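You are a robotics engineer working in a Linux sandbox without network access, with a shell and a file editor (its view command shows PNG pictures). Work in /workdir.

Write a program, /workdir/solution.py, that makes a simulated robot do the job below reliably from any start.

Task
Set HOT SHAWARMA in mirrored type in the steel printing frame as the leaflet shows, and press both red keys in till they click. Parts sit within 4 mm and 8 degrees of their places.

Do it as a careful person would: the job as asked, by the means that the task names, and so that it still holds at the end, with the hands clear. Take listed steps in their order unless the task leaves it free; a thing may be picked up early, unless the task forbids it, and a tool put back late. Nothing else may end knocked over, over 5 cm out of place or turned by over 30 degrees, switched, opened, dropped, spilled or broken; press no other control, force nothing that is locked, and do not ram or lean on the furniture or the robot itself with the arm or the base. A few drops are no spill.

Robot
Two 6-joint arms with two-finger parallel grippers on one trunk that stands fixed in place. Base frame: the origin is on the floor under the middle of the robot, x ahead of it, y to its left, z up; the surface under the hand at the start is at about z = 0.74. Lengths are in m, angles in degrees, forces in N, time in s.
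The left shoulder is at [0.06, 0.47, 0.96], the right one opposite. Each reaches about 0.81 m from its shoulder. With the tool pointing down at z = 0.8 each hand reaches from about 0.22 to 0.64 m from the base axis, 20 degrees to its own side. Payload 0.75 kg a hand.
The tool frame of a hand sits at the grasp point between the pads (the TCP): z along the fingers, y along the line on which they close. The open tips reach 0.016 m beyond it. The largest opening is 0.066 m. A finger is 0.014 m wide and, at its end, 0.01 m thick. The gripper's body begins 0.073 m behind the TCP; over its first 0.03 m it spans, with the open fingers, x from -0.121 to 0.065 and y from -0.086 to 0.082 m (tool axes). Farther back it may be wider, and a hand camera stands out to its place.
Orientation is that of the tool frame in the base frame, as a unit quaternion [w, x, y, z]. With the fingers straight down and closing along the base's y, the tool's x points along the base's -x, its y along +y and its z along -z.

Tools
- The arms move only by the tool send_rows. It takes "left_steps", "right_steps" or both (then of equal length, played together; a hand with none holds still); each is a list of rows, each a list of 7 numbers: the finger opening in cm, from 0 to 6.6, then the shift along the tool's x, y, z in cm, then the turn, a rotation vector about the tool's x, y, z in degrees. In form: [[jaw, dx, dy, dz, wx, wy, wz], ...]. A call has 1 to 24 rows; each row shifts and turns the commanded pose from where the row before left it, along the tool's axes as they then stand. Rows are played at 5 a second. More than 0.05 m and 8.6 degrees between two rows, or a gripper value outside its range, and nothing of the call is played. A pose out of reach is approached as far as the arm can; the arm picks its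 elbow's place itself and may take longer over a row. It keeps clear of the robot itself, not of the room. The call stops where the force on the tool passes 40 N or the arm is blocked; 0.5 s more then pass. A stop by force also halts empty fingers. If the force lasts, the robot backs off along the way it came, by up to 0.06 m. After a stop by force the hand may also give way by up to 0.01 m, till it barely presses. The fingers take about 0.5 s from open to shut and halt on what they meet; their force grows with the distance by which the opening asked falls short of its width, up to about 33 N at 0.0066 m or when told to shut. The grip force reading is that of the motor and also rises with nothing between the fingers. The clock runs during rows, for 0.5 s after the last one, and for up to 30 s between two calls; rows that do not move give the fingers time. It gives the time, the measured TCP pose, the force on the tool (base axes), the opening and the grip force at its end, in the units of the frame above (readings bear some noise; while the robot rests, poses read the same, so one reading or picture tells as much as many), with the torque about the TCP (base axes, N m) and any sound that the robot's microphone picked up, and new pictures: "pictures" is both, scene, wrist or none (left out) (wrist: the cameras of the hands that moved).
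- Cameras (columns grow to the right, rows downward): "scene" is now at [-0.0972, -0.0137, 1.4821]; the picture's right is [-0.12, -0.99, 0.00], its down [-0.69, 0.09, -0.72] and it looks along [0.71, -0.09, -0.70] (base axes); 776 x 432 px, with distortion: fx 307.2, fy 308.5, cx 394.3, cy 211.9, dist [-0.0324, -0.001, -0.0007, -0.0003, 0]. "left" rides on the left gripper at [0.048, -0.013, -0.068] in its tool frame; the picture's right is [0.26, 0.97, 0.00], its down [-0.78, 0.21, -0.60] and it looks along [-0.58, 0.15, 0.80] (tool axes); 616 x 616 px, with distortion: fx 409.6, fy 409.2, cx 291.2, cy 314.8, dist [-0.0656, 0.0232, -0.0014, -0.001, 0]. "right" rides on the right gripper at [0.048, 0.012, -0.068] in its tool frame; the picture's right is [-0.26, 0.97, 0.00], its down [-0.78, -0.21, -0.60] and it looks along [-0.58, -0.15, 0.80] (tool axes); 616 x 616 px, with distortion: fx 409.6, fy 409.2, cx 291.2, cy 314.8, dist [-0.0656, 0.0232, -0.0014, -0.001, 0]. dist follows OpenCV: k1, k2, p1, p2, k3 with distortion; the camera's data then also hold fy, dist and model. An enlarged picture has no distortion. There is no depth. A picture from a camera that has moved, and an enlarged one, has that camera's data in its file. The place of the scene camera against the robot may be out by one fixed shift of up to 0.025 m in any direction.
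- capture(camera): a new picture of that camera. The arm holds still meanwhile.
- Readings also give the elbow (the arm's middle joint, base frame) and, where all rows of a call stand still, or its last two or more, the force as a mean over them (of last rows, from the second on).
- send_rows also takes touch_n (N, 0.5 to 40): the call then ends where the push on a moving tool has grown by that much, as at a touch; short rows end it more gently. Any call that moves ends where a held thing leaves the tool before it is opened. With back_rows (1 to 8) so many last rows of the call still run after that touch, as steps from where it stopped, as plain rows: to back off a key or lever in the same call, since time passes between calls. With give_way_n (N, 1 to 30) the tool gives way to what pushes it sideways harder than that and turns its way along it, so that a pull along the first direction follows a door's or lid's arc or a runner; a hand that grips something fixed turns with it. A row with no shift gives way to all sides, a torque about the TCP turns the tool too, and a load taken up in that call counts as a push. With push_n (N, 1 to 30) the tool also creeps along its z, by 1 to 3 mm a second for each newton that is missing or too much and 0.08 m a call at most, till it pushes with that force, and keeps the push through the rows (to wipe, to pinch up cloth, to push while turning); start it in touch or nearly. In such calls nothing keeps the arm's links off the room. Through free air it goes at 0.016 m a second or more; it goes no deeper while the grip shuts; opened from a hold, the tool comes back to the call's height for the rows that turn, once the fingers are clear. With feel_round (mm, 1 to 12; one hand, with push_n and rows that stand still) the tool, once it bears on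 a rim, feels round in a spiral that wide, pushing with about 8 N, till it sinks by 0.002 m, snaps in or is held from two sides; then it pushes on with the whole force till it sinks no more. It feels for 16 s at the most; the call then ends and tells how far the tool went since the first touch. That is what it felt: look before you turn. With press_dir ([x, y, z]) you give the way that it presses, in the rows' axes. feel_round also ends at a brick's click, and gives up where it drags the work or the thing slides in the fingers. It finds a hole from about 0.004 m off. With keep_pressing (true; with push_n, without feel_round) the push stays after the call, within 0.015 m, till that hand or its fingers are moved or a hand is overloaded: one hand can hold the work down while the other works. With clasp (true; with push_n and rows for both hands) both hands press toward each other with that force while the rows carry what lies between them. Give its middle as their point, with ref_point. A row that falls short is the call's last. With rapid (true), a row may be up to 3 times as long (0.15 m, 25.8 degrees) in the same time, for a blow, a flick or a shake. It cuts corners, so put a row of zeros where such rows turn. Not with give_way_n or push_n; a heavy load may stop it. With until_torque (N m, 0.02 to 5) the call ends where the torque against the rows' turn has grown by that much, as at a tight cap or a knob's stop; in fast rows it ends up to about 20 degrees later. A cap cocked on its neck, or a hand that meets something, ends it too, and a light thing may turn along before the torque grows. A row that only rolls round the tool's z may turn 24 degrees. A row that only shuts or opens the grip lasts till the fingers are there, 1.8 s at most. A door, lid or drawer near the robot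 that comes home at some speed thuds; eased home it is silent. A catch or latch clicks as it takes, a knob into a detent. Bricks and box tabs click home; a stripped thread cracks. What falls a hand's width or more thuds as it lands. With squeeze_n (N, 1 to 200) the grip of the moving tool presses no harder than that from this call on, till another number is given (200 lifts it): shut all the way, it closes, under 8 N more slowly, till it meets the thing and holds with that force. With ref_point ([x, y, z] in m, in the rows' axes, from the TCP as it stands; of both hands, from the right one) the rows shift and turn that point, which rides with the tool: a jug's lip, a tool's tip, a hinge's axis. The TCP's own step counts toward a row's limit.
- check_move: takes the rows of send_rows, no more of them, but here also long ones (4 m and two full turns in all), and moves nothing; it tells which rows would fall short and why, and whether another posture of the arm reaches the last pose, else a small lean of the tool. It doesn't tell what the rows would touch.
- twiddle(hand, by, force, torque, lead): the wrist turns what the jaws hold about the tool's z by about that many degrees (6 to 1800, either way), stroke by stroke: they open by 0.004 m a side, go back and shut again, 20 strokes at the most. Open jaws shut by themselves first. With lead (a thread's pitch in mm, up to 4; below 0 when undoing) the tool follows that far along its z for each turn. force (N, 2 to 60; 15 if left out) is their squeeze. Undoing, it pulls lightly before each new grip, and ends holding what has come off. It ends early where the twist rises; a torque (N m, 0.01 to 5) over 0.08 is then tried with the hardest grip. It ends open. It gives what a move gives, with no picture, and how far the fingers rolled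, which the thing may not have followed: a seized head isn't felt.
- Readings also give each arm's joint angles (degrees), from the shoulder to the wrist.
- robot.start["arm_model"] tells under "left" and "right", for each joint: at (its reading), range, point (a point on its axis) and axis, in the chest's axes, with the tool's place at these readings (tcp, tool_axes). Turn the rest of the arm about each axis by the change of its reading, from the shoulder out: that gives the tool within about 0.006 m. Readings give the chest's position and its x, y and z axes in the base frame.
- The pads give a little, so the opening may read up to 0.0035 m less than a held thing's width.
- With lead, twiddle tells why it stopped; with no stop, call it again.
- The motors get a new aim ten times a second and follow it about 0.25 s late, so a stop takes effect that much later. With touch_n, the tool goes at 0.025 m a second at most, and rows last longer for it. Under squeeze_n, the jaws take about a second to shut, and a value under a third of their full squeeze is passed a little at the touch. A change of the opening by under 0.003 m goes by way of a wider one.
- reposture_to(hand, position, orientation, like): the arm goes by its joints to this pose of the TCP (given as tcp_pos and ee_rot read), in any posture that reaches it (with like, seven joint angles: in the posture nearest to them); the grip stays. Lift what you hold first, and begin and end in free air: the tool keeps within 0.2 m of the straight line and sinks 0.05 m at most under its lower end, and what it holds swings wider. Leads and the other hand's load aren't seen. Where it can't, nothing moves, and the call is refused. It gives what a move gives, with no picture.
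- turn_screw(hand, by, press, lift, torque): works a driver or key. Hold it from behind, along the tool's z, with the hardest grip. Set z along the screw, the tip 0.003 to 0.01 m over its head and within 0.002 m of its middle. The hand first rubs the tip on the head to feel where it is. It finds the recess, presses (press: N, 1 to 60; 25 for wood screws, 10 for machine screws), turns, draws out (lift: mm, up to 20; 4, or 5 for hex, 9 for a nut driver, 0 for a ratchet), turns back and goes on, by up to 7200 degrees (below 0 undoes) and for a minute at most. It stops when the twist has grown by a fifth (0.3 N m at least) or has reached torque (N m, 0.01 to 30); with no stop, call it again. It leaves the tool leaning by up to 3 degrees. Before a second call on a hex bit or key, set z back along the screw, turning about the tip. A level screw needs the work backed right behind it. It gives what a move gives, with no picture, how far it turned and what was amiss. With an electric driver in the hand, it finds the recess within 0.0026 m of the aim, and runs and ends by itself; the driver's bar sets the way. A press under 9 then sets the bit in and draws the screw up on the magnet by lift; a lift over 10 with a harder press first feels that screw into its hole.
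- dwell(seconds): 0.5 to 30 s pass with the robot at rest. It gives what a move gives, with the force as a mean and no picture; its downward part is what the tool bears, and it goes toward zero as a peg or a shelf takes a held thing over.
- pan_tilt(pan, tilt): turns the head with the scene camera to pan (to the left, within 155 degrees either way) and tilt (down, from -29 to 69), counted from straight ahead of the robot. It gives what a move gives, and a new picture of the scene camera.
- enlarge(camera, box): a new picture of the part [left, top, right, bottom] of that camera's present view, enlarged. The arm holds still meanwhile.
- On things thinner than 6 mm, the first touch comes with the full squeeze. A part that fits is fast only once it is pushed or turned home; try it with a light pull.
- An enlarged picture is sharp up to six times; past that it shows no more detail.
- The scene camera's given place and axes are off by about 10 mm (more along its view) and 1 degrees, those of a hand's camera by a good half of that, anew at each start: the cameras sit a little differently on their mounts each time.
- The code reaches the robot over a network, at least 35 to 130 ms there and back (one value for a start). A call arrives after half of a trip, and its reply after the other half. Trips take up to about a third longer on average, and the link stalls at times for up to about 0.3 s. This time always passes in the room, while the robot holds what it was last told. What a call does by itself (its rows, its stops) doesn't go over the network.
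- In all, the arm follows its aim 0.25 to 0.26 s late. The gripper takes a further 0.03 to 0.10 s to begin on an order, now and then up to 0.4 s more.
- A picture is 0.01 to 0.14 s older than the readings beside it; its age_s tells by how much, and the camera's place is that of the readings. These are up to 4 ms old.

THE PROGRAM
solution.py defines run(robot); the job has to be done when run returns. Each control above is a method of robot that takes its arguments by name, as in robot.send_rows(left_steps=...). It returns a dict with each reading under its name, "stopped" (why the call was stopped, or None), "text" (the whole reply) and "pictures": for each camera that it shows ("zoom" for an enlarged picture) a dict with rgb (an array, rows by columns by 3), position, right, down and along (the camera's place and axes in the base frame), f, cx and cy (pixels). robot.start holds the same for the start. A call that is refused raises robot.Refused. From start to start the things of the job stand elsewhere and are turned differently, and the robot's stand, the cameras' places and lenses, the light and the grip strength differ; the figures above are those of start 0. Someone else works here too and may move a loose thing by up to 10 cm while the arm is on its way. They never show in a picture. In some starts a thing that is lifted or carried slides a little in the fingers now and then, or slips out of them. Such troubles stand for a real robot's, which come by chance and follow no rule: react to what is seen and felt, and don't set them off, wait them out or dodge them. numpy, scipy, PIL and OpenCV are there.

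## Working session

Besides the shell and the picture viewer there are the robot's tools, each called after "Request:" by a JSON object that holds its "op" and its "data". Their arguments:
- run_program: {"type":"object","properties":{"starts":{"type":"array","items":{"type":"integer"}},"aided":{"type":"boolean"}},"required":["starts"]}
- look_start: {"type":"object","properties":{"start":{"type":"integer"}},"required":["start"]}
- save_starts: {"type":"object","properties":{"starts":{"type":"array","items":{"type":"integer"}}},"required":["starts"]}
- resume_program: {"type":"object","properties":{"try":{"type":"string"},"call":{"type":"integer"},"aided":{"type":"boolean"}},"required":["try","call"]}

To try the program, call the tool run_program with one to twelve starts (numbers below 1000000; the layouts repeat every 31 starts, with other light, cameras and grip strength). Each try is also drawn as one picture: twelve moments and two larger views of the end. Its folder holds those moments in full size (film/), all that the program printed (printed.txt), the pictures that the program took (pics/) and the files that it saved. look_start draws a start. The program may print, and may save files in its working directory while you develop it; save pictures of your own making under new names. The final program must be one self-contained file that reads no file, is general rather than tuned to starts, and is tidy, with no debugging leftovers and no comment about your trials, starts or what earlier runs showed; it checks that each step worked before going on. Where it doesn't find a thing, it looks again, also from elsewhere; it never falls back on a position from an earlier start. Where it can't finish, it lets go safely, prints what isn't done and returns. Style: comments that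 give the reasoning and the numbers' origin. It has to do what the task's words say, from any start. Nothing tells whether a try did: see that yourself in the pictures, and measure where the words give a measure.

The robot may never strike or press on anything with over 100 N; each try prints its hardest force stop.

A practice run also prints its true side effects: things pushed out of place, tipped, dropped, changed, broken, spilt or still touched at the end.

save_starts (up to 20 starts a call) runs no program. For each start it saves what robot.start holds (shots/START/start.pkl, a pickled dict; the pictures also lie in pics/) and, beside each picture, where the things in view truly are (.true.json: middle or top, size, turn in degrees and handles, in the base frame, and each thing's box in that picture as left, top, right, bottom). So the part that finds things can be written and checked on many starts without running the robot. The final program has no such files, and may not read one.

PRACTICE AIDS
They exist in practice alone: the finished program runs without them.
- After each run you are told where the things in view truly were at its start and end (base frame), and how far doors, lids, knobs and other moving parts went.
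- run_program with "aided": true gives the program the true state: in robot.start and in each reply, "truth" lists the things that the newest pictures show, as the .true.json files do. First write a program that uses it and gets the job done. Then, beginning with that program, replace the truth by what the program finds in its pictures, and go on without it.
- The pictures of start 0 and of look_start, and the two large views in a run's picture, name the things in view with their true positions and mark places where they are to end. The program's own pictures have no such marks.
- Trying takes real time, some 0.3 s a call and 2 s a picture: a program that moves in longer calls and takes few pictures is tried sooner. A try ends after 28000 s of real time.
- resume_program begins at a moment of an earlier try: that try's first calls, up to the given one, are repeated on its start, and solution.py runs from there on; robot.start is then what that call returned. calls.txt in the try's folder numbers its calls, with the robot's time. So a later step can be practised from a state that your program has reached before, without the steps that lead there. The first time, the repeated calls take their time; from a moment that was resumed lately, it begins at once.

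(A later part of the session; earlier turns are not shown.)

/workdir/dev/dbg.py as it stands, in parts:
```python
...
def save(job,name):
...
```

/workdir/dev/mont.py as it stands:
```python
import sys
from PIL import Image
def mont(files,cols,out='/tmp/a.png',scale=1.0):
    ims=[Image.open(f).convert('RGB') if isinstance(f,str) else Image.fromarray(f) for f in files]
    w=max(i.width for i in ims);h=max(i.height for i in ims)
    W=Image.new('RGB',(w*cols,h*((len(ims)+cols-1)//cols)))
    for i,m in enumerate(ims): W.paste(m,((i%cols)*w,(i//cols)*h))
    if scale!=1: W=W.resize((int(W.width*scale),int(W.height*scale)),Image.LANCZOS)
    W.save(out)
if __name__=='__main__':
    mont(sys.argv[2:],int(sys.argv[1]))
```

Request:
{"op": "run_program", "data": {"starts": [16,17,18,19,20,21,22,23]}}

```text
start 16: the program ran to its end; ended at 718 s after 537 calls; force stops 0; side effects: none; picture: runs/033_start16/film.png
truly, at the start (base frame, m): steel printing frame middle [0.279, -0.033, 0.749], turned -84.0 degrees; yellow spacing bar middle [0.356, -0.216, 0.746], turned -20.0 degrees; spit picture block middle [0.517, 0.179, 0.752], turned 128.0 degrees; letter h block middle [0.39, -0.141, 0.752], turned 74.0 degrees; letter o block middle [0.429, -0.093, 0.752], turned -74.0 degrees; letter t block middle [0.407, 0.066, 0.752], turned 101.0 degrees; spit picture block middle [0.578, 0.091, 0.752], turned -162.0 degrees; letter s block middle [0.64, 0.035, 0.752], turned -66.0 degrees; letter h block middle [0.353, 0.132, 0.752], turned 138.0 degrees; letter a block middle [0.301, 0.177, 0.752], turned -118.0 degrees; letter w block middle [0.606, -0.201, 0.752], turned -179.0 degrees; letter a block middle [0.553, -0.229, 0.752],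 turned 145.0 degrees; letter r block middle [0.448, -0.289, 0.752], turned -87.0 degrees; letter m block middle [0.38, -0.017, 0.752], turned 121.0 degrees; letter a block middle [0.54, -0.056, 0.752], turned 137.0 degrees; red locking key middle [0.504, 0.073, 0.75], turned 177.0 degrees
truly, at the end (base frame, m): steel printing frame middle [0.279, -0.033, 0.749], turned -84.0 degrees; yellow spacing bar middle [0.28, -0.033, 0.752], turned -84.0 degrees; spit picture block middle [0.31, -0.091, 0.758], turned 96.0 degrees; letter h block middle [0.306, -0.055, 0.758], turned 96.0 degrees; letter o block middle [0.304, -0.037, 0.758], turned 96.0 degrees; letter t block middle [0.302, -0.02, 0.758], turned -84.0 degrees; spit picture block middle [0.298, 0.015, 0.758], turned -84.0 degrees; letter s block middle [0.265, -0.116, 0.758], turned -84.0 degrees; letter h block middle [0.263, -0.099, 0.758], turned 96.0 degrees; letter a block middle [0.256, -0.033, 0.758], turned -84.0 degrees; letter w block middle [0.258, -0.057, 0.758], turned -84.0 degrees; letter a block middle [0.261, -0.08, 0.758], turned -84.0 degrees; letter r block middle [0.254, -0.015, 0.758], turned -84.0 degrees; letter m block middle [0.252, 0.005, 0.758], turned -84.0 degrees; letter a block middle [0.25, 0.027, 0.758], turned -84.0 degrees; red locking key middle [0.294, 0.051, 0.756], turned 96.0 degrees
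Trouble: the bar does not stand as it seemed to
Trouble: stopped in row 2 (right hand): the held thing left the tool; the commanded pose is now the measured one
The forme is set and both keys have clicked.

start 17: the program ran to its end; ended at 896 s after 591 calls; force stops 0; side effects: none; picture: runs/033_start17/film.png
truly, at the start (base frame, m): steel printing frame middle [0.281, -0.137, 0.749], turned -94.0 degrees; yellow spacing bar middle [0.313, -0.296, 0.746], turned 5.0 degrees; spit picture block middle [0.505, -0.122, 0.752], turned -137.0 degrees; letter h block middle [0.527, -0.325, 0.752], turned -56.0 degrees; letter o block middle [0.443, -0.364, 0.752], turned -82.0 degrees; letter t block middle [0.478, -0.305, 0.752], turned -81.0 degrees; spit picture block middle [0.505, 0.002, 0.752], turned 127.0 degrees; letter s block middle [0.44, -0.138, 0.752], turned 2.0 degrees; letter h block middle [0.394, 0.012, 0.752], turned 34.0 degrees; letter a block middle [0.625, -0.207, 0.752], turned 71.0 degrees; letter w block middle [0.565, -0.202, 0.752], turned -150.0 degrees; letter a block middle [0.592, -0.482, 0.752], turned 167.0 degrees; letter r block middle [0.403, -0.065, 0.752], turned 49.0 degrees; letter m block middle [0.61, 0.016, 0.752], turned 162.0 degrees; letter a block middle [0.59, 0.111, 0.752], turned -81.0 degrees; red locking key middle [0.267, 0.034, 0.75], turned 58.0 degrees
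truly, at the end (base frame, m): steel printing frame middle [0.281, -0.137, 0.749], turned -94.0 degrees; yellow spacing bar middle [0.313, -0.296, 0.746], turned 5.0 degrees; spit picture block middle [0.505, -0.122, 0.752], turned -137.0 degrees; letter h block middle [0.527, -0.325, 0.752], turned -56.0 degrees; letter o block middle [0.443, -0.364, 0.752], turned -82.0 degrees; letter t block middle [0.478, -0.305, 0.752], turned -81.0 degrees; spit picture block middle [0.505, 0.002, 0.752], turned 127.0 degrees; letter s block middle [0.44, -0.138, 0.752], turned 2.0 degrees; letter h block middle [0.394, 0.012, 0.752], turned 34.0 degrees; letter a block middle [0.625, -0.207, 0.752], turned 71.0 degrees; letter w block middle [0.565, -0.202, 0.752], turned -150.0 degrees; letter a block middle [0.592, -0.482, 0.752], turned 167.0 degrees; letter r block middle [0.403, -0.065, 0.752], turned 49.0 degrees; letter m block middle [0.61, 0.016, 0.752], turned 162.0 degrees; letter a block middle [0.59, 0.111, 0.752], turned -81.0 degrees; red locking key middle [0.267, 0.034, 0.75], turned 58.0 degrees
Trouble: the fingers did not close squarely on the A
Trouble: the fingers did not close squarely on the A
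Trouble: the fingers did not close squarely on the A
Trouble: the fingers did not close squarely on the A
Trouble: the fingers did not close squarely on the A
Trouble: the fingers did not close squarely on the A
Trouble: the fingers did not close squarely on the A
Trouble: the fingers did not close squarely on the A
Trouble: the fingers did not close squarely on the A
Trouble: the fingers did not close squarely on the A
Trouble: the fingers did not close squarely on the A
Trouble: the fingers did not close squarely on the A
Trouble: the fingers did not close squarely on the A
Trouble: the fingers did not close squarely on the A
Trouble: the fingers did not close squarely on the A
Trouble: the fingers did not close squarely on the A
Trouble: the fingers do not get down beside the A
Trouble: the fingers do not get down beside the A
Trouble: the fingers do not get down beside the A
Trouble: the fingers did not close squarely on the A
Not done: setting the bar, setting the spit, setting the H, setting the O, setting the T, setting the spit, setting the S, setting the H, setting the A, setting the W, setting the A, setting the R, setting the M, setting the A, setting the key, setting the key, pressing a key, pressing a key

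start 18: the program ran to its end; ended at 1176 s after 880 calls; force stops 3, the hardest at 41 N; side effects: none; picture: runs/033_start18/film.png
truly, at the start (base frame, m): steel printing frame middle [0.302, -0.109, 0.749], turned -86.0 degrees; yellow spacing bar middle [0.33, -0.347, 0.746], turned -15.0 degrees; spit picture block middle [0.464, -0.332, 0.752], turned 74.0 degrees; letter h block middle [0.539, 0.069, 0.752], turned 70.0 degrees; letter o block middle [0.478, -0.016, 0.752], turned -71.0 degrees; letter t block middle [0.26, -0.272, 0.752], turned 102.0 degrees; spit picture block middle [0.499, -0.107, 0.752], turned -113.0 degrees; letter s block middle [0.387, -0.248, 0.752], turned 143.0 degrees; letter h block middle [0.455, 0.07, 0.752], turned -18.0 degrees; letter a block middle [0.397, -0.165, 0.752], turned 113.0 degrees; letter w block middle [0.427, -0.107, 0.752], turned 93.0 degrees; letter a block middle [0.602, -0.114, 0.752], turned 13.0 degrees; letter r block middle [0.555, -0.141, 0.752], turned 167.0 degrees; letter m block middle [0.395, -0.016, 0.752], turned 6.0 degrees; letter a block middle [0.243, 0.037, 0.752], turned 12.0 degrees; red locking key middle [0.332, 0.119, 0.75], turned 104.0 degrees
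truly, at the end (base frame, m): steel printing frame middle [0.302, -0.11, 0.749], turned -86.0 degrees; yellow spacing bar middle [0.468, 0.039, 0.746], turned 114.0 degrees; spit picture block middle [0.33, -0.17, 0.758], turned 94.0 degrees; letter h block middle [0.286, -0.175, 0.758], turned -86.0 degrees; letter o block middle [0.326, -0.115, 0.758], turned -86.0 degrees; letter t block middle [0.325, -0.098, 0.758], turned -86.0 degrees; spit picture block middle [0.323, -0.063, 0.758], turned -86.0 degrees; letter s block middle [0.285, -0.192, 0.758], turned -86.0 degrees; letter h block middle [0.327, -0.133, 0.758], turned 94.0 degrees; letter a block middle [0.285, -0.156, 0.758], turned -86.0 degrees; letter w block middle [0.285, -0.133, 0.758], turned -86.0 degrees; letter a block middle [0.28, -0.048, 0.758], turned -86.0 degrees; letter r block middle [0.28, -0.091, 0.758], turned -86.0 degrees; letter m block middle [0.28, -0.07, 0.758], turned -86.0 degrees; letter a block middle [0.281, -0.109, 0.758], turned -86.0 degrees; red locking key middle [0.321, -0.027, 0.756], turned -86.0 degrees
Trouble: the H does not get down to the table
Trouble: the H does not get down to the table
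Trouble: stopped in row 5 (left hand): the force on the tool passed its limit at 40 N (the readings are from after the stop); the commanded pose is now the measured one
Trouble: the H does not get down to the table
Trouble: stopped in row 5 (left hand): the force on the tool passed its limit at 41 N (the readings are from after the stop); the commanded pose is now the measured one
Trouble: the H does not get down to the table
Trouble: the H does not get down to the table
Trouble: the H does not get down to the table
Trouble: the H does not get down to the table
Trouble: the H does not get down to the table
Trouble: the H does not get down to the table
Trouble: the H does not get down to the table
Trouble: the H did not come down flat
Trouble: stopped in row 10 (right hand): the force on the tool passed its limit at 40 N (the readings are from after the stop); the commanded pose is now the measured one
Trouble: the fingers do not get down beside the O
Trouble: the fingers do not get down beside the key
Trouble: a key does not click
Trouble: a key does not click
Trouble: a key does not click
Trouble: a key does not click
Trouble: a key does not click
Trouble: a key does not click
Trouble: a key does not click
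Trouble: a key does not click
Trouble: a key does not click
Trouble: a key does not click
Trouble: a key does not click
Trouble: a key does not click
Trouble: a key does not click
Trouble: a key does not click
Not done: pressing a key

start 19: the program ran to its end; ended at 720 s after 497 calls; force stops 0; side effects: none; picture: runs/033_start19/film.png
truly, at the start (base frame, m): steel printing frame middle [0.303, -0.053, 0.749], turned -93.0 degrees; yellow spacing bar middle [0.395, -0.132, 0.746], turned -90.0 degrees; spit picture block middle [0.512, 0.041, 0.752], turned -64.0 degrees; letter h block middle [0.328, -0.274, 0.752], turned -137.0 degrees; letter o block middle [0.535, -0.287, 0.752], turned -43.0 degrees; letter t block middle [0.527, -0.051, 0.752], turned 45.0 degrees; spit picture block middle [0.434, 0.07, 0.752], turned -132.0 degrees; letter s block middle [0.634, -0.255, 0.752], turned -5.0 degrees; letter h block middle [0.338, 0.172, 0.752], turned -154.0 degrees; letter a block middle [0.47, -0.059, 0.752], turned 17.0 degrees; letter w block middle [0.462, -0.23, 0.752], turned -104.0 degrees; letter a block middle [0.336, -0.194, 0.752], turned -173.0 degrees; letter r block middle [0.502, 0.168, 0.752], turned 151.0 degrees; letter m block middle [0.533, -0.142, 0.752], turned -36.0 degrees; letter a block middle [0.299, 0.104, 0.752], turned 35.0 degrees; red locking key middle [0.267, -0.208, 0.75], turned -35.0 degrees
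truly, at the end (base frame, m): steel printing frame middle [0.304, -0.056, 0.749], turned -93.0 degrees; yellow spacing bar middle [0.305, -0.055, 0.752], turned -93.0 degrees; spit picture block middle [0.33, -0.011, 0.758], turned -93.0 degrees; letter h block middle [0.327, -0.081, 0.758], turned -93.0 degrees; letter o block middle [0.327, -0.063, 0.758], turned 87.0 degrees; letter t block middle [0.328, -0.046, 0.758], turned -93.0 degrees; spit picture block middle [0.325, -0.118, 0.758], turned 87.0 degrees; letter s block middle [0.276, -0.135, 0.758], turned 87.0 degrees; letter h block middle [0.278, -0.118, 0.758], turned 87.0 degrees; letter a block middle [0.278, -0.099, 0.758], turned -93.0 degrees; letter w block middle [0.28, -0.076, 0.758], turned -93.0 degrees; letter a block middle [0.284, 0.009, 0.758], turned -93.0 degrees; letter r block middle [0.282, -0.034, 0.758], turned -93.0 degrees; letter m block middle [0.283, -0.013, 0.758], turned -93.0 degrees; letter a block middle [0.281, -0.052, 0.758], turned -93.0 degrees; red locking key middle [0.332, 0.025, 0.756], turned 87.0 degrees
Trouble: the spit does not stand as it seemed to
The forme is set and both keys have clicked.

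start 20: the program ran to its end; ended at 785 s after 598 calls; force stops 0; side effects: none; picture: runs/033_start20/film.png
truly, at the start (base frame, m): steel printing frame middle [0.322, 0.058, 0.749], turned -89.0 degrees; yellow spacing bar middle [0.44, -0.02, 0.746], turned 97.0 degrees; spit picture block middle [0.397, 0.23, 0.752], turned -112.0 degrees; letter h block middle [0.544, -0.071, 0.752], turned 101.0 degrees; letter o block middle [0.455, 0.162, 0.752], turned -64.0 degrees; letter t block middle [0.365, -0.119, 0.752], turned 33.0 degrees; spit picture block middle [0.653, 0.154, 0.752], turned 73.0 degrees; letter s block middle [0.54, -0.149, 0.752], turned 21.0 degrees; letter h block middle [0.289, 0.324, 0.752], turned -27.0 degrees; letter a block middle [0.571, 0.235, 0.752], turned -178.0 degrees; letter w block middle [0.501, 0.044, 0.752], turned -148.0 degrees; letter a block middle [0.614, -0.141, 0.752], turned 121.0 degrees; letter r block middle [0.612, 0.268, 0.752], turned -4.0 degrees; letter m block middle [0.568, 0.172, 0.752], turned -120.0 degrees; letter a block middle [0.63, 0.34, 0.752], turned -91.0 degrees; red locking key middle [0.519, 0.174, 0.75], turned -150.0 degrees
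truly, at the end (base frame, m): steel printing frame middle [0.323, 0.057, 0.749], turned -89.0 degrees; yellow spacing bar middle [0.323, 0.057, 0.752], turned 91.0 degrees; spit picture block middle [0.348, -0.003, 0.758], turned 91.0 degrees; letter h block middle [0.347, 0.033, 0.758], turned 91.0 degrees; letter o block middle [0.346, 0.052, 0.758], turned -89.0 degrees; letter t block middle [0.346, 0.069, 0.758], turned -89.0 degrees; spit picture block middle [0.345, 0.104, 0.758], turned -89.0 degrees; letter s block middle [0.3, -0.024, 0.758], turned 91.0 degrees; letter h block middle [0.301, -0.007, 0.758], turned -89.0 degrees; letter a block middle [0.3, 0.012, 0.758], turned -89.0 degrees; letter w block middle [0.3, 0.036, 0.758], turned -89.0 degrees; letter a block middle [0.298, 0.12, 0.758], turned -89.0 degrees; letter r block middle [0.299, 0.077, 0.758], turned -89.0 degrees; letter m block middle [0.298, 0.098, 0.758], turned -89.0 degrees; letter a block middle [0.299, 0.059, 0.758], turned -89.0 degrees; red locking key middle [0.298, 0.139, 0.756], turned 92.0 degrees
Trouble: the fingers did not close squarely on the spit
Trouble: the A does not stand as it seemed to
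Trouble: the M does not stand as it seemed to
Trouble: the M does not stand as it seemed to
The forme is set and both keys have clicked.

start 21: the program ran to its end; ended at 671 s after 490 calls; force stops 0; side effects: none; picture: runs/033_start21/film.png
truly, at the start (base frame, m): steel printing frame middle [0.287, 0.058, 0.749], turned -101.0 degrees; yellow spacing bar middle [0.353, -0.103, 0.746], turned 0.0 degrees; spit picture block middle [0.647, -0.185, 0.752], turned -115.0 degrees; letter h block middle [0.512, -0.155, 0.752], turned -86.0 degrees; letter o block middle [0.392, -0.024, 0.752], turned 62.0 degrees; letter t block middle [0.467, 0.17, 0.752], turned -73.0 degrees; spit picture block middle [0.542, 0.154, 0.752], turned -5.0 degrees; letter s block middle [0.573, 0.065, 0.752], turned 120.0 degrees; letter h block middle [0.399, 0.104, 0.752], turned -86.0 degrees; letter a block middle [0.559, -0.179, 0.752], turned -169.0 degrees; letter w block middle [0.342, -0.173, 0.752], turned 47.0 degrees; letter a block middle [0.463, -0.146, 0.752], turned 136.0 degrees; letter r block middle [0.613, 0.124, 0.752], turned 1.0 degrees; letter m block middle [0.332, 0.207, 0.752], turned -25.0 degrees; letter a block middle [0.326, 0.273, 0.752], turned 128.0 degrees; red locking key middle [0.43, 0.279, 0.75], turned 130.0 degrees
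truly, at the end (base frame, m): steel printing frame middle [0.287, 0.057, 0.749], turned -101.0 degrees; yellow spacing bar middle [0.287, 0.057, 0.752], turned 79.0 degrees; spit picture block middle [0.319, 0.098, 0.758], turned -101.0 degrees; letter h block middle [0.251, -0.001, 0.758], turned 79.0 degrees; letter o block middle [0.309, 0.047, 0.758], turned 79.0 degrees; letter t block middle [0.312, 0.063, 0.758], turned -101.0 degrees; spit picture block middle [0.298, -0.007, 0.758], turned 79.0 degrees; letter s block middle [0.249, -0.018, 0.758], turned 79.0 degrees; letter h block middle [0.305, 0.029, 0.758], turned -101.0 degrees; letter a block middle [0.277, 0.123, 0.758], turned -102.0 degrees; letter w block middle [0.26, 0.041, 0.758], turned -101.0 degrees; letter a block middle [0.255, 0.018, 0.758], turned -101.0 degrees; letter r block middle [0.268, 0.082, 0.758], turned -101.0 degrees; letter m block middle [0.272, 0.102, 0.758], turned -102.0 degrees; letter a block middle [0.265, 0.064, 0.758], turned -101.0 degrees; red locking key middle [0.326, 0.133, 0.756], turned 80.0 degrees
The forme is set and both keys have clicked.

start 22: the program ran to its end; ended at 776 s after 562 calls; force stops 0; side effects: none; picture: runs/033_start22/film.png
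truly, at the start (base frame, m): steel printing frame middle [0.295, -0.043, 0.749], turned -88.0 degrees; yellow spacing bar middle [0.432, -0.21, 0.746], turned 89.0 degrees; spit picture block middle [0.599, -0.043, 0.752], turned -73.0 degrees; letter h block middle [0.534, 0.07, 0.752], turned 76.0 degrees; letter o block middle [0.571, 0.246, 0.752], turned -57.0 degrees; letter t block middle [0.518, 0.008, 0.752], turned -93.0 degrees; spit picture block middle [0.632, -0.119, 0.752], turned -98.0 degrees; letter s block middle [0.394, 0.046, 0.752], turned -34.0 degrees; letter h block middle [0.465, 0.135, 0.752], turned 121.0 degrees; letter a block middle [0.41, -0.056, 0.752], turned -21.0 degrees; letter w block middle [0.29, -0.246, 0.752], turned -163.0 degrees; letter a block middle [0.282, -0.182, 0.752], turned 76.0 degrees; letter r block middle [0.479, 0.075, 0.752], turned -153.0 degrees; letter m block middle [0.455, 0.195, 0.752], turned 113.0 degrees; letter a block middle [0.324, 0.143, 0.752], turned 20.0 degrees; red locking key middle [0.26, 0.124, 0.75], turned 122.0 degrees
truly, at the end (base frame, m): steel printing frame middle [0.295, -0.044, 0.749], turned -88.0 degrees; yellow spacing bar middle [0.295, -0.044, 0.752], turned 92.0 degrees; spit picture block middle [0.321, -0.104, 0.758], turned 92.0 degrees; letter h block middle [0.274, -0.109, 0.758], turned 92.0 degrees; letter o block middle [0.318, -0.049, 0.758], turned -88.0 degrees; letter t block middle [0.318, -0.032, 0.758], turned -88.0 degrees; spit picture block middle [0.317, 0.003, 0.758], turned -88.0 degrees; letter s block middle [0.275, -0.125, 0.758], turned -88.0 degrees; letter h block middle [0.319, -0.068, 0.758], turned 92.0 degrees; letter a block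 middle [0.273, -0.09, 0.758], turned -88.0 degrees; letter w block middle [0.272, -0.066, 0.758], turned -88.0 degrees; letter a block middle [0.269, 0.018, 0.758], turned -88.0 degrees; letter r block middle [0.271, -0.024, 0.758], turned -88.0 degrees; letter m block middle [0.27, -0.004, 0.758], turned -88.0 degrees; letter a block middle [0.272, -0.043, 0.758], turned -88.0 degrees; red locking key middle [0.268, 0.037, 0.756], turned 93.0 degrees
Trouble: the spit does not go into its place
Trouble: the spit did not come down flat
The forme is set and both keys have clicked.

start 23: the program ran to its end; ended at 800 s after 571 calls; force stops 0; side effects: none; picture: runs/033_start23/film.png
truly, at the start (base frame, m): steel printing frame middle [0.328, -0.024, 0.749], turned -86.0 degrees; yellow spacing bar middle [0.385, -0.22, 0.746], turned 2.0 degrees; spit picture block middle [0.446, 0.203, 0.752], turned 142.0 degrees; letter h block middle [0.469, -0.041, 0.752], turned -125.0 degrees; letter o block middle [0.681, -0.116, 0.752], turned 163.0 degrees; letter t block middle [0.423, -0.088, 0.752], turned -105.0 degrees; spit picture block middle [0.516, 0.086, 0.752], turned 157.0 degrees; letter s block middle [0.617, 0.095, 0.752], turned -58.0 degrees; letter h block middle [0.612, -0.287, 0.752], turned 16.0 degrees; letter a block middle [0.566, -0.011, 0.752], turned 169.0 degrees; letter w block middle [0.383, -0.283, 0.752], turned -95.0 degrees; letter a block middle [0.552, -0.245, 0.752], turned 106.0 degrees; letter r block middle [0.477, -0.086, 0.752], turned -101.0 degrees; letter m block middle [0.638, 0.027, 0.752], turned 91.0 degrees; letter a block middle [0.432, 0.011, 0.752], turned 53.0 degrees; red locking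 key middle [0.379, 0.204, 0.75], turned 8.0 degrees
truly, at the end (base frame, m): steel printing frame middle [0.329, -0.026, 0.749], turned -86.0 degrees; yellow spacing bar middle [0.329, -0.026, 0.752], turned 94.0 degrees; spit picture block middle [0.349, 0.022, 0.758], turned -86.0 degrees; letter h block middle [0.31, -0.091, 0.758], turned -86.0 degrees; letter o block middle [0.353, -0.03, 0.758], turned -86.0 degrees; letter t block middle [0.352, -0.013, 0.758], turned -86.0 degrees; spit picture block middle [0.357, -0.085, 0.758], turned 94.0 degrees; letter s block middle [0.311, -0.108, 0.758], turned -86.0 degrees; letter h block middle [0.354, -0.049, 0.758], turned 94.0 degrees; letter a block middle [0.302, 0.036, 0.758], turned -86.0 degrees; letter w block middle [0.307, -0.049, 0.758], turned -86.0 degrees; letter a block middle [0.309, -0.072, 0.758], turned -86.0 degrees; letter r block middle [0.304, -0.007, 0.758], turned -86.0 degrees; letter m block middle [0.303, 0.014, 0.758], turned -86.0 degrees; letter a block middle [0.305, -0.025, 0.758], turned -86.0 degrees; red locking key middle [0.347, 0.058, 0.756], turned -86.0 degrees
Trouble: the fingers do not get down beside the A
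The forme is set and both keys have clicked.
```

View /workdir/runs/033_start17/film.png

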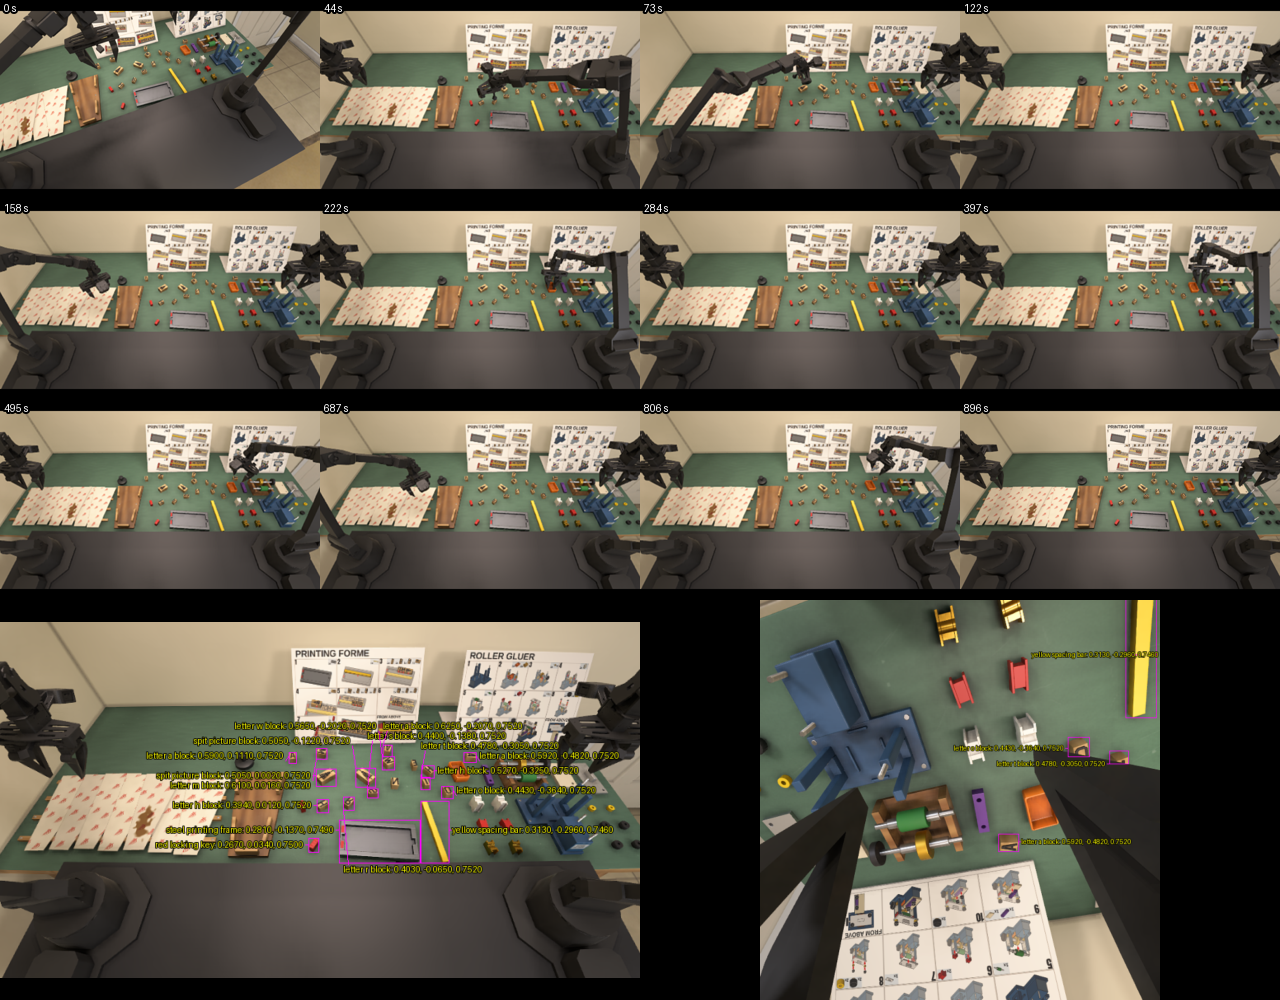

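View /workdir/runs/033_start18/film.png

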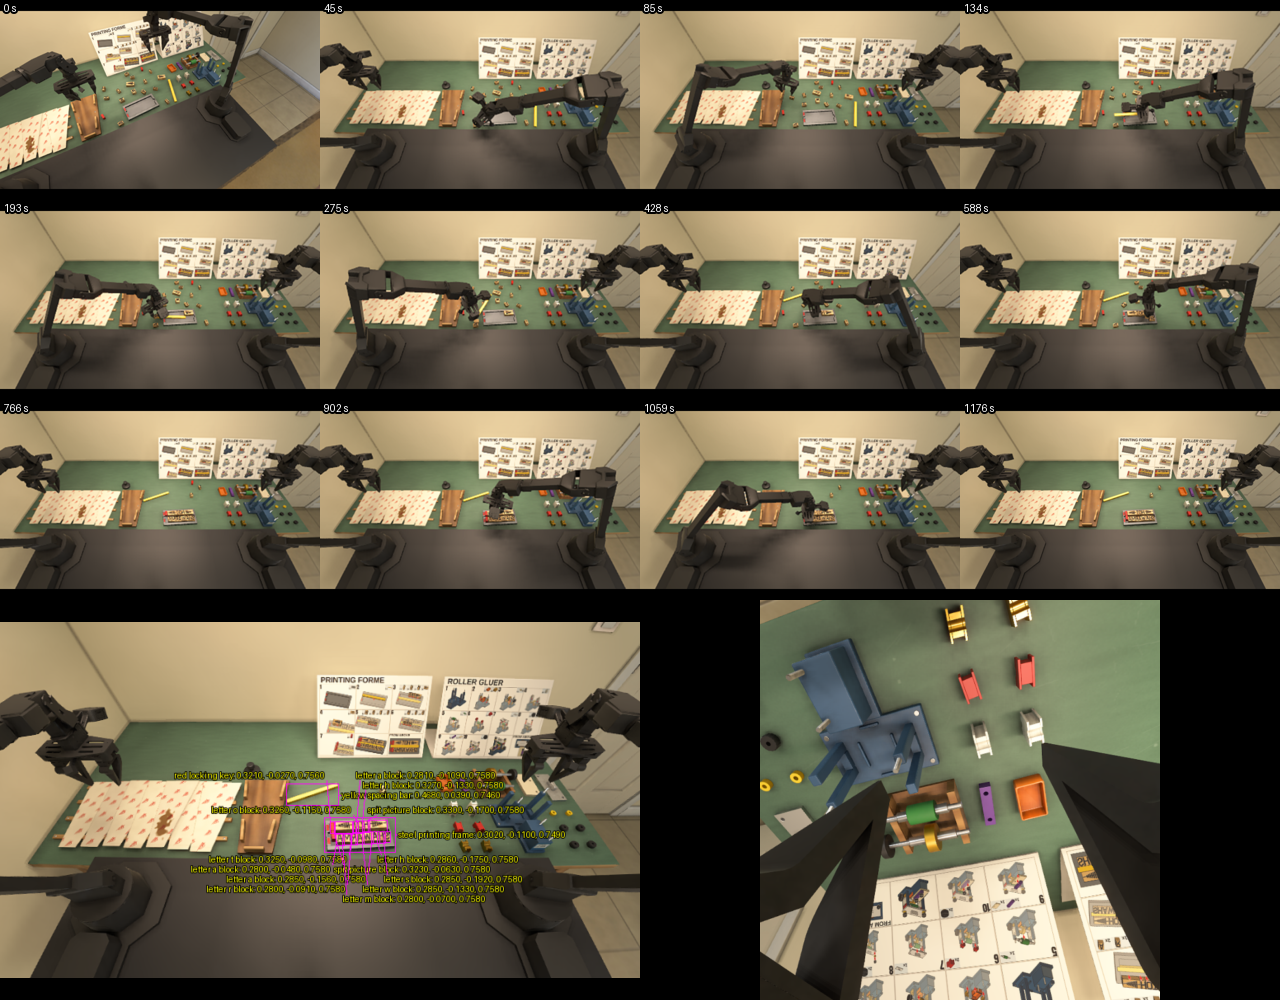

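```bash
cd /workdir; ls runs/033_start18/pics/*.png | xargs -n1 basename | sed -n 28,75p | tr '\n' ' '; echo; awk '$2>125 && $2<330' runs/033_start18/calls.txt | tr '\n' ';'
```

```text
066_zoom.png 067_zoom.png 068_zoom.png 069_zoom.png 070_zoom.png 073_right.png 080_right.png 094_right.png 098_zoom.png 100_right.png 102_right.png 109_right.png 122_right.png 126_zoom.png 128_left.png 135_left.png 139_left.png 143_left.png 148_left.png 152_left.png 156_left.png 161_left.png 165_left.png 169_left.png 174_left.png 178_left.png 182_left.png 187_left.png 199_zoom.png 200_zoom.png 201_zoom.png 202_zoom.png 203_zoom.png 204_zoom.png 205_zoom.png 206_zoom.png 209_left.png 212_left.png 214_left.png 218_right.png 225_right.png 230_right.png 238_zoom.png 239_zoom.png 240_zoom.png 241_zoom.png 242_zoom.png 243_zoom.png 
57 125.1 s capture;58 126.2 s send_rows;59 127.3 s send_rows;60 128.3 s send_rows;61 129.5 s send_rows;62 133.8 s send_rows;63 133.8 s capture;64 135.0 s send_rows;65 135.8 s send_rows;66 136.6 s send_rows;67 137.5 s send_rows;68 138.7 s send_rows;69 139.5 s send_rows;70 140.5 s send_rows;71 141.5 s send_rows;72 142.8 s send_rows;73 143.6 s send_rows;74 144.7 s send_rows;75 146.1 s send_rows;76 146.2 s capture;77 147.4 s send_rows;78 150.9 s send_rows;79 150.9 s enlarge;80 153.9 s send_rows;81 153.9 s capture;82 156.1 s send_rows;83 156.2 s capture;84 157.2 s send_rows;85 158.5 s send_rows;86 159.5 s send_rows;87 160.7 s send_rows;88 162.9 s send_rows;89 163.0 s capture;90 163.8 s send_rows;91 164.6 s send_rows;92 165.6 s send_rows;93 166.8 s send_rows;94 167.9 s send_rows;95 168.9 s send_rows;96 169.9 s send_rows;97 171.3 s send_rows;98 172.1 s send_rows;99 173.0 s send_rows;100 174.4 s send_rows;101 174.5 s capture;102 175.5 s send_rows;103 179.0 s send_rows;104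 179.0 s enlarge;105 183.8 s send_rows;106 183.9 s capture;107 184.9 s send_rows;108 186.1 s send_rows;109 187.1 s send_rows;110 188.2 s send_rows;111 192.8 s send_rows;112 192.8 s capture;113 194.1 s send_rows;114 195.8 s send_rows;115 197.5 s send_rows;116 197.6 s capture;117 199.0 s send_rows;118 200.4 s send_rows;119 201.5 s send_rows;120 201.5 s capture;121 202.7 s send_rows;122 204.6 s send_rows;123 206.0 s send_rows;124 206.1 s capture;125 207.5 s send_rows;126 209.1 s send_rows;127 210.4 s send_rows;128 210.4 s capture;129 211.7 s send_rows;130 213.2 s send_rows;131 214.5 s send_rows;132 214.6 s capture;133 216.1 s send_rows;134 217.7 s send_rows;135 219.0 s send_rows;136 219.0 s capture;137 220.3 s send_rows;138 221.6 s send_rows;139 222.9 s send_rows;140 223.0 s capture;141 224.2 s send_rows;142 225.6 s send_rows;143 226.9 s send_rows;144 226.9 s capture;145 228.2 s send_rows;146 229.8 s send_rows;147 231.1 s send_rows;148 231.1 s capture;149 232.4 s send_rows;150 234.0 s send_rows;151 235.3 s send_rows;152 235.4 s capture;153 236.7 s send_rows;154 238.1 s send_rows;155 239.6 s send_rows;156 239.6 s capture;157 241.3 s send_rows;158 242.7 s send_rows;159 244.2 s send_rows;160 244.2 s capture;161 245.4 s send_rows;162 247.0 s send_rows;163 247.8 s send_rows;164 248.8 s send_rows;165 250.2 s send_rows;166 251.1 s send_rows;167 251.9 s send_rows;168 252.9 s send_rows;169 258.4 s send_rows;170 259.4 s send_rows;171 259.4 s enlarge;172 259.9 s enlarge;173 260.1 s enlarge;174 260.7 s enlarge;175 262.1 s enlarge;176 263.1 s enlarge;177 264.4 s enlarge;178 264.5 s enlarge;179 270.0 s send_rows;180 270.8 s send_rows;181 270.8 s capture;182 274.7 s send_rows;183 274.8 s capture;184 278.7 s send_rows;185 278.7 s capture;186 281.0 s send_rows;187 284.5 s send_rows;188 288.2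 s send_rows;189 288.2 s capture;190 289.2 s send_rows;191 290.4 s send_rows;192 292.3 s send_rows;193 293.5 s send_rows;194 297.3 s send_rows;195 297.4 s capture;196 298.6 s send_rows;197 301.6 s send_rows;198 305.5 s send_rows;199 305.6 s capture;200 307.0 s send_rows;201 308.2 s send_rows;202 309.0 s send_rows;203 310.0 s send_rows;204 311.4 s send_rows;205 312.6 s send_rows;206 315.6 s send_rows;207 315.7 s enlarge;208 316.2 s enlarge;209 316.4 s enlarge;210 317.1 s enlarge;211 318.4 s enlarge;212 319.5 s enlarge;213 320.9 s enlarge;214 321.0 s enlarge;215 326.4 s send_rows;216 326.4 s capture;
```

```bash
cd /workdir/runs/033_start18/pics; python3 /workdir/dev/mont.py 4 126_zoom.png 128_left.png 135_left.png 139_left.png 143_left.png 187_left.png 199_zoom.png 200_zoom.png 206_zoom.png 209_left.png 214_left.png 218_right.png; python3 -c "
from PIL import Image
i=Image.open('/tmp/a.png');i.thumbnail((2000,2000));i.save('/tmp/a.png')"
```

```text
(no output)
```

View /tmp/a.png

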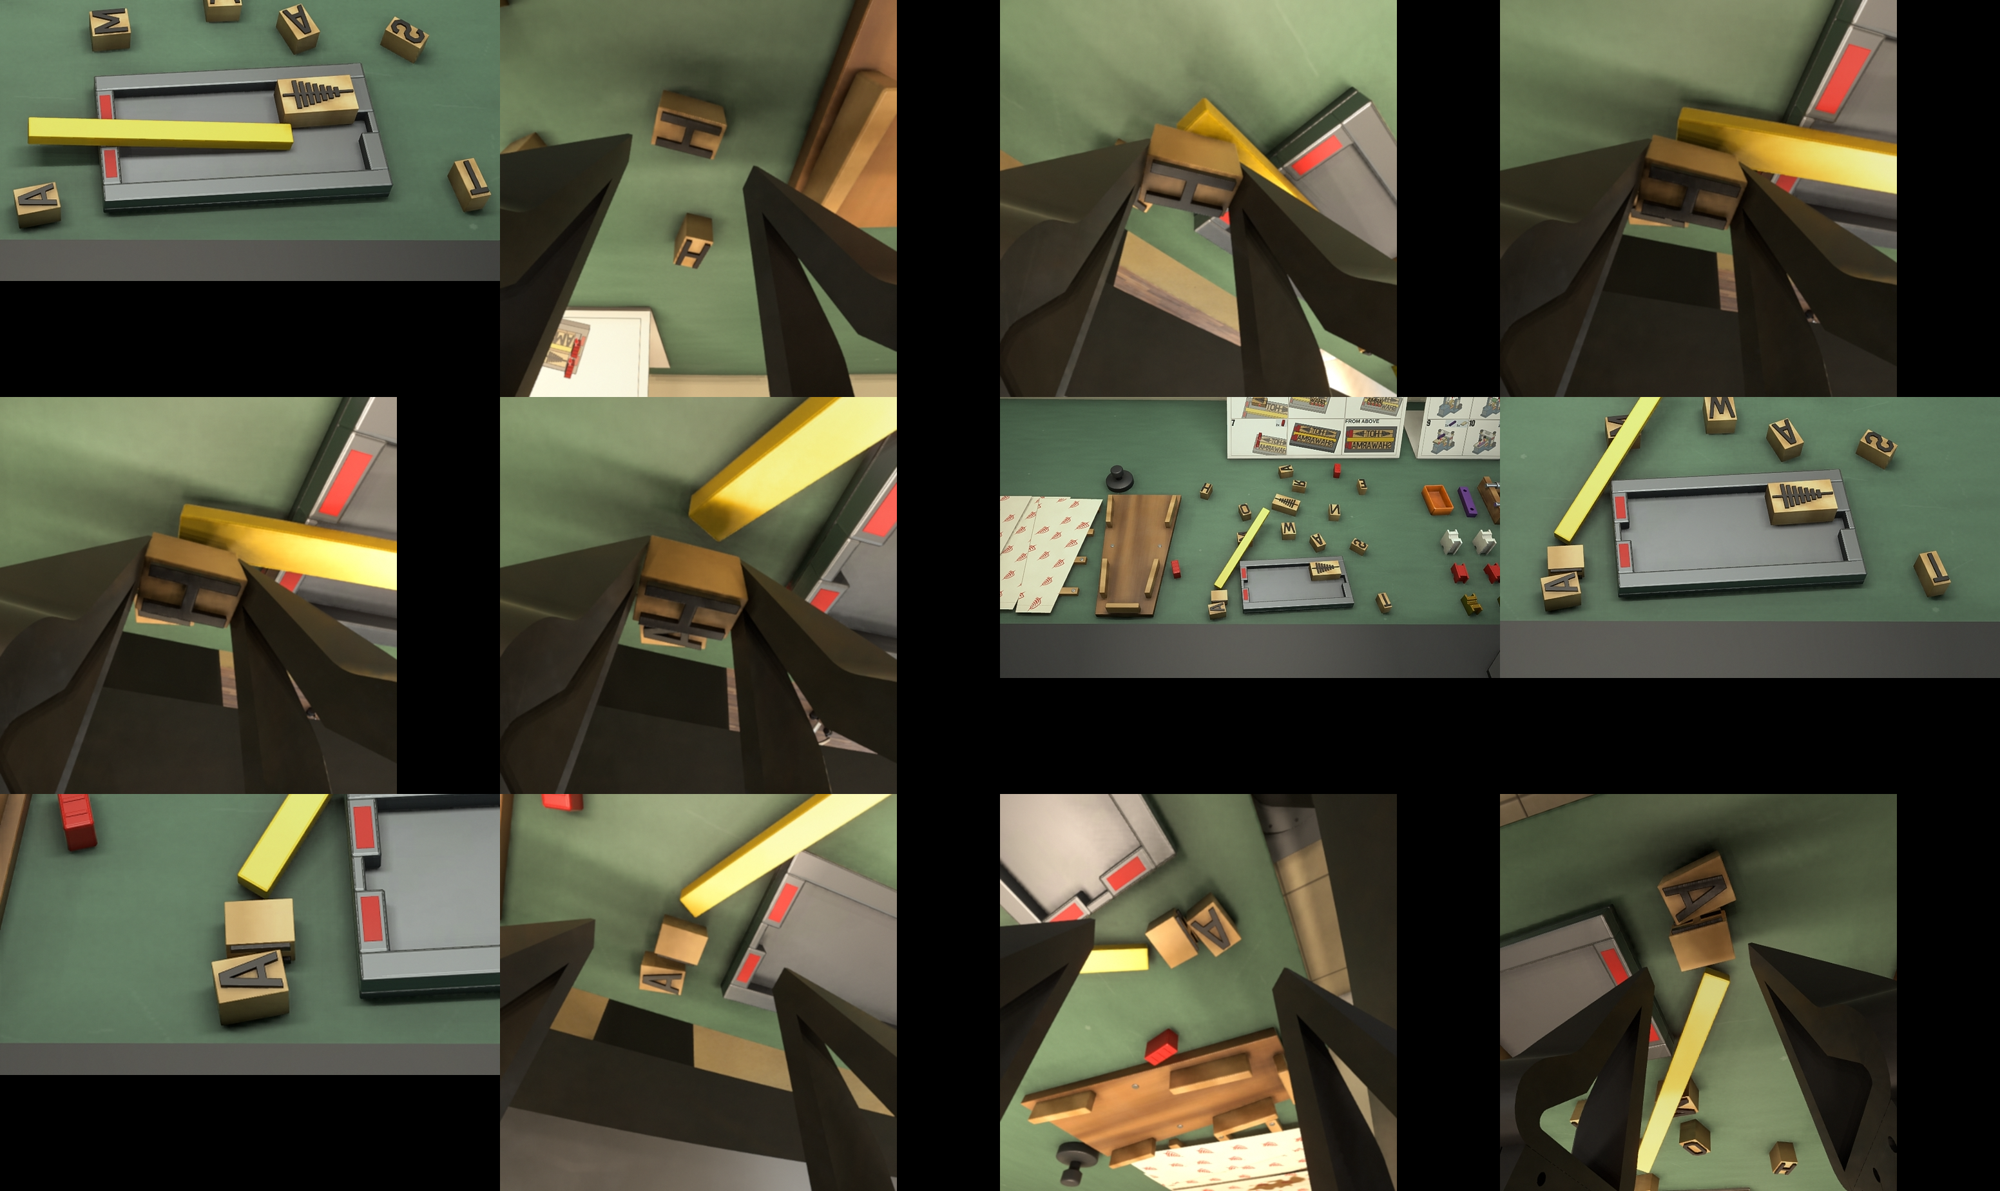

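```bash
cd /workdir/runs/033_start18/pics; python3 /workdir/dev/mont.py 3 065_zoom.png 073_right.png 080_right.png 094_right.png 098_zoom.png 100_right.png; python3 -c "
from PIL import Image
i=Image.open('/tmp/a.png');i.thumbnail((2000,2000));i.save('/tmp/a.png')"
```

```text
(no output)
```

View /tmp/a.png

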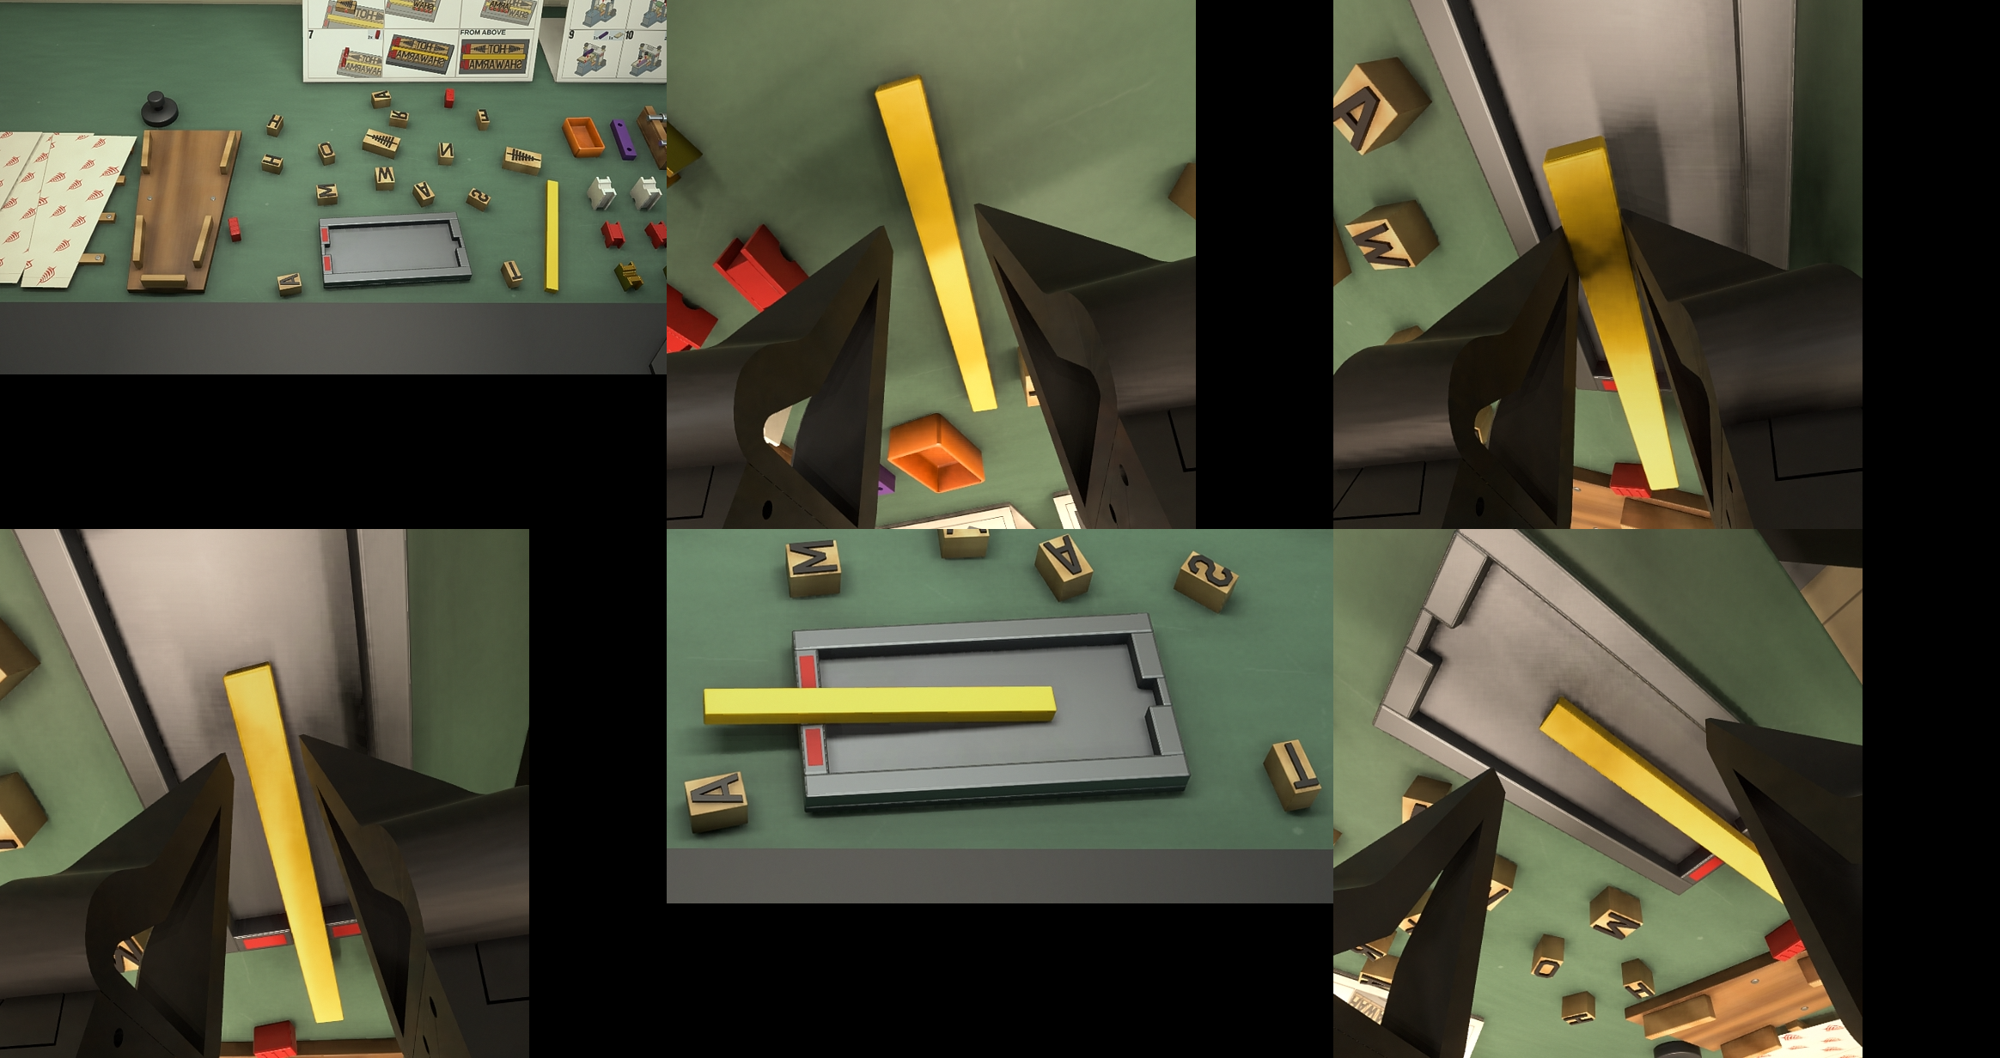

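```bash
cd /workdir/runs/033_start17/pics; ls *.png | sed -n 26,70p | tr '\n' ' '
```

```text
059_left.png 064_zoom.png 065_zoom.png 066_zoom.png 067_zoom.png 068_zoom.png 069_zoom.png 070_zoom.png 072_zoom.png 074_left.png 077_left.png 079_left.png 081_left.png 091_zoom.png 092_zoom.png 093_zoom.png 094_zoom.png 095_zoom.png 096_zoom.png 097_zoom.png 098_zoom.png 101_left.png 103_left.png 105_left.png 109_zoom.png 111_right.png 114_right.png 116_right.png 118_right.png 129_zoom.png 130_zoom.png 131_zoom.png 132_zoom.png 134_zoom.png 135_zoom.png 136_zoom.png 137_zoom.png 139_right.png 142_right.png 144_right.png 146_right.png 155_zoom.png 156_zoom.png 157_zoom.png 158_zoom.png 
```

```bash
cd /workdir/runs/033_start17/pics; python3 /workdir/dev/mont.py 4 064_zoom.png 072_zoom.png 074_left.png 081_left.png 098_zoom.png 101_left.png 109_zoom.png 111_right.png 114_right.png 116_right.png 118_right.png 146_right.png; python3 -c "
from PIL import Image
i=Image.open('/tmp/a.png');i.thumbnail((2000,2000));i.save('/tmp/a.png')"
```

```text
(no output)
```

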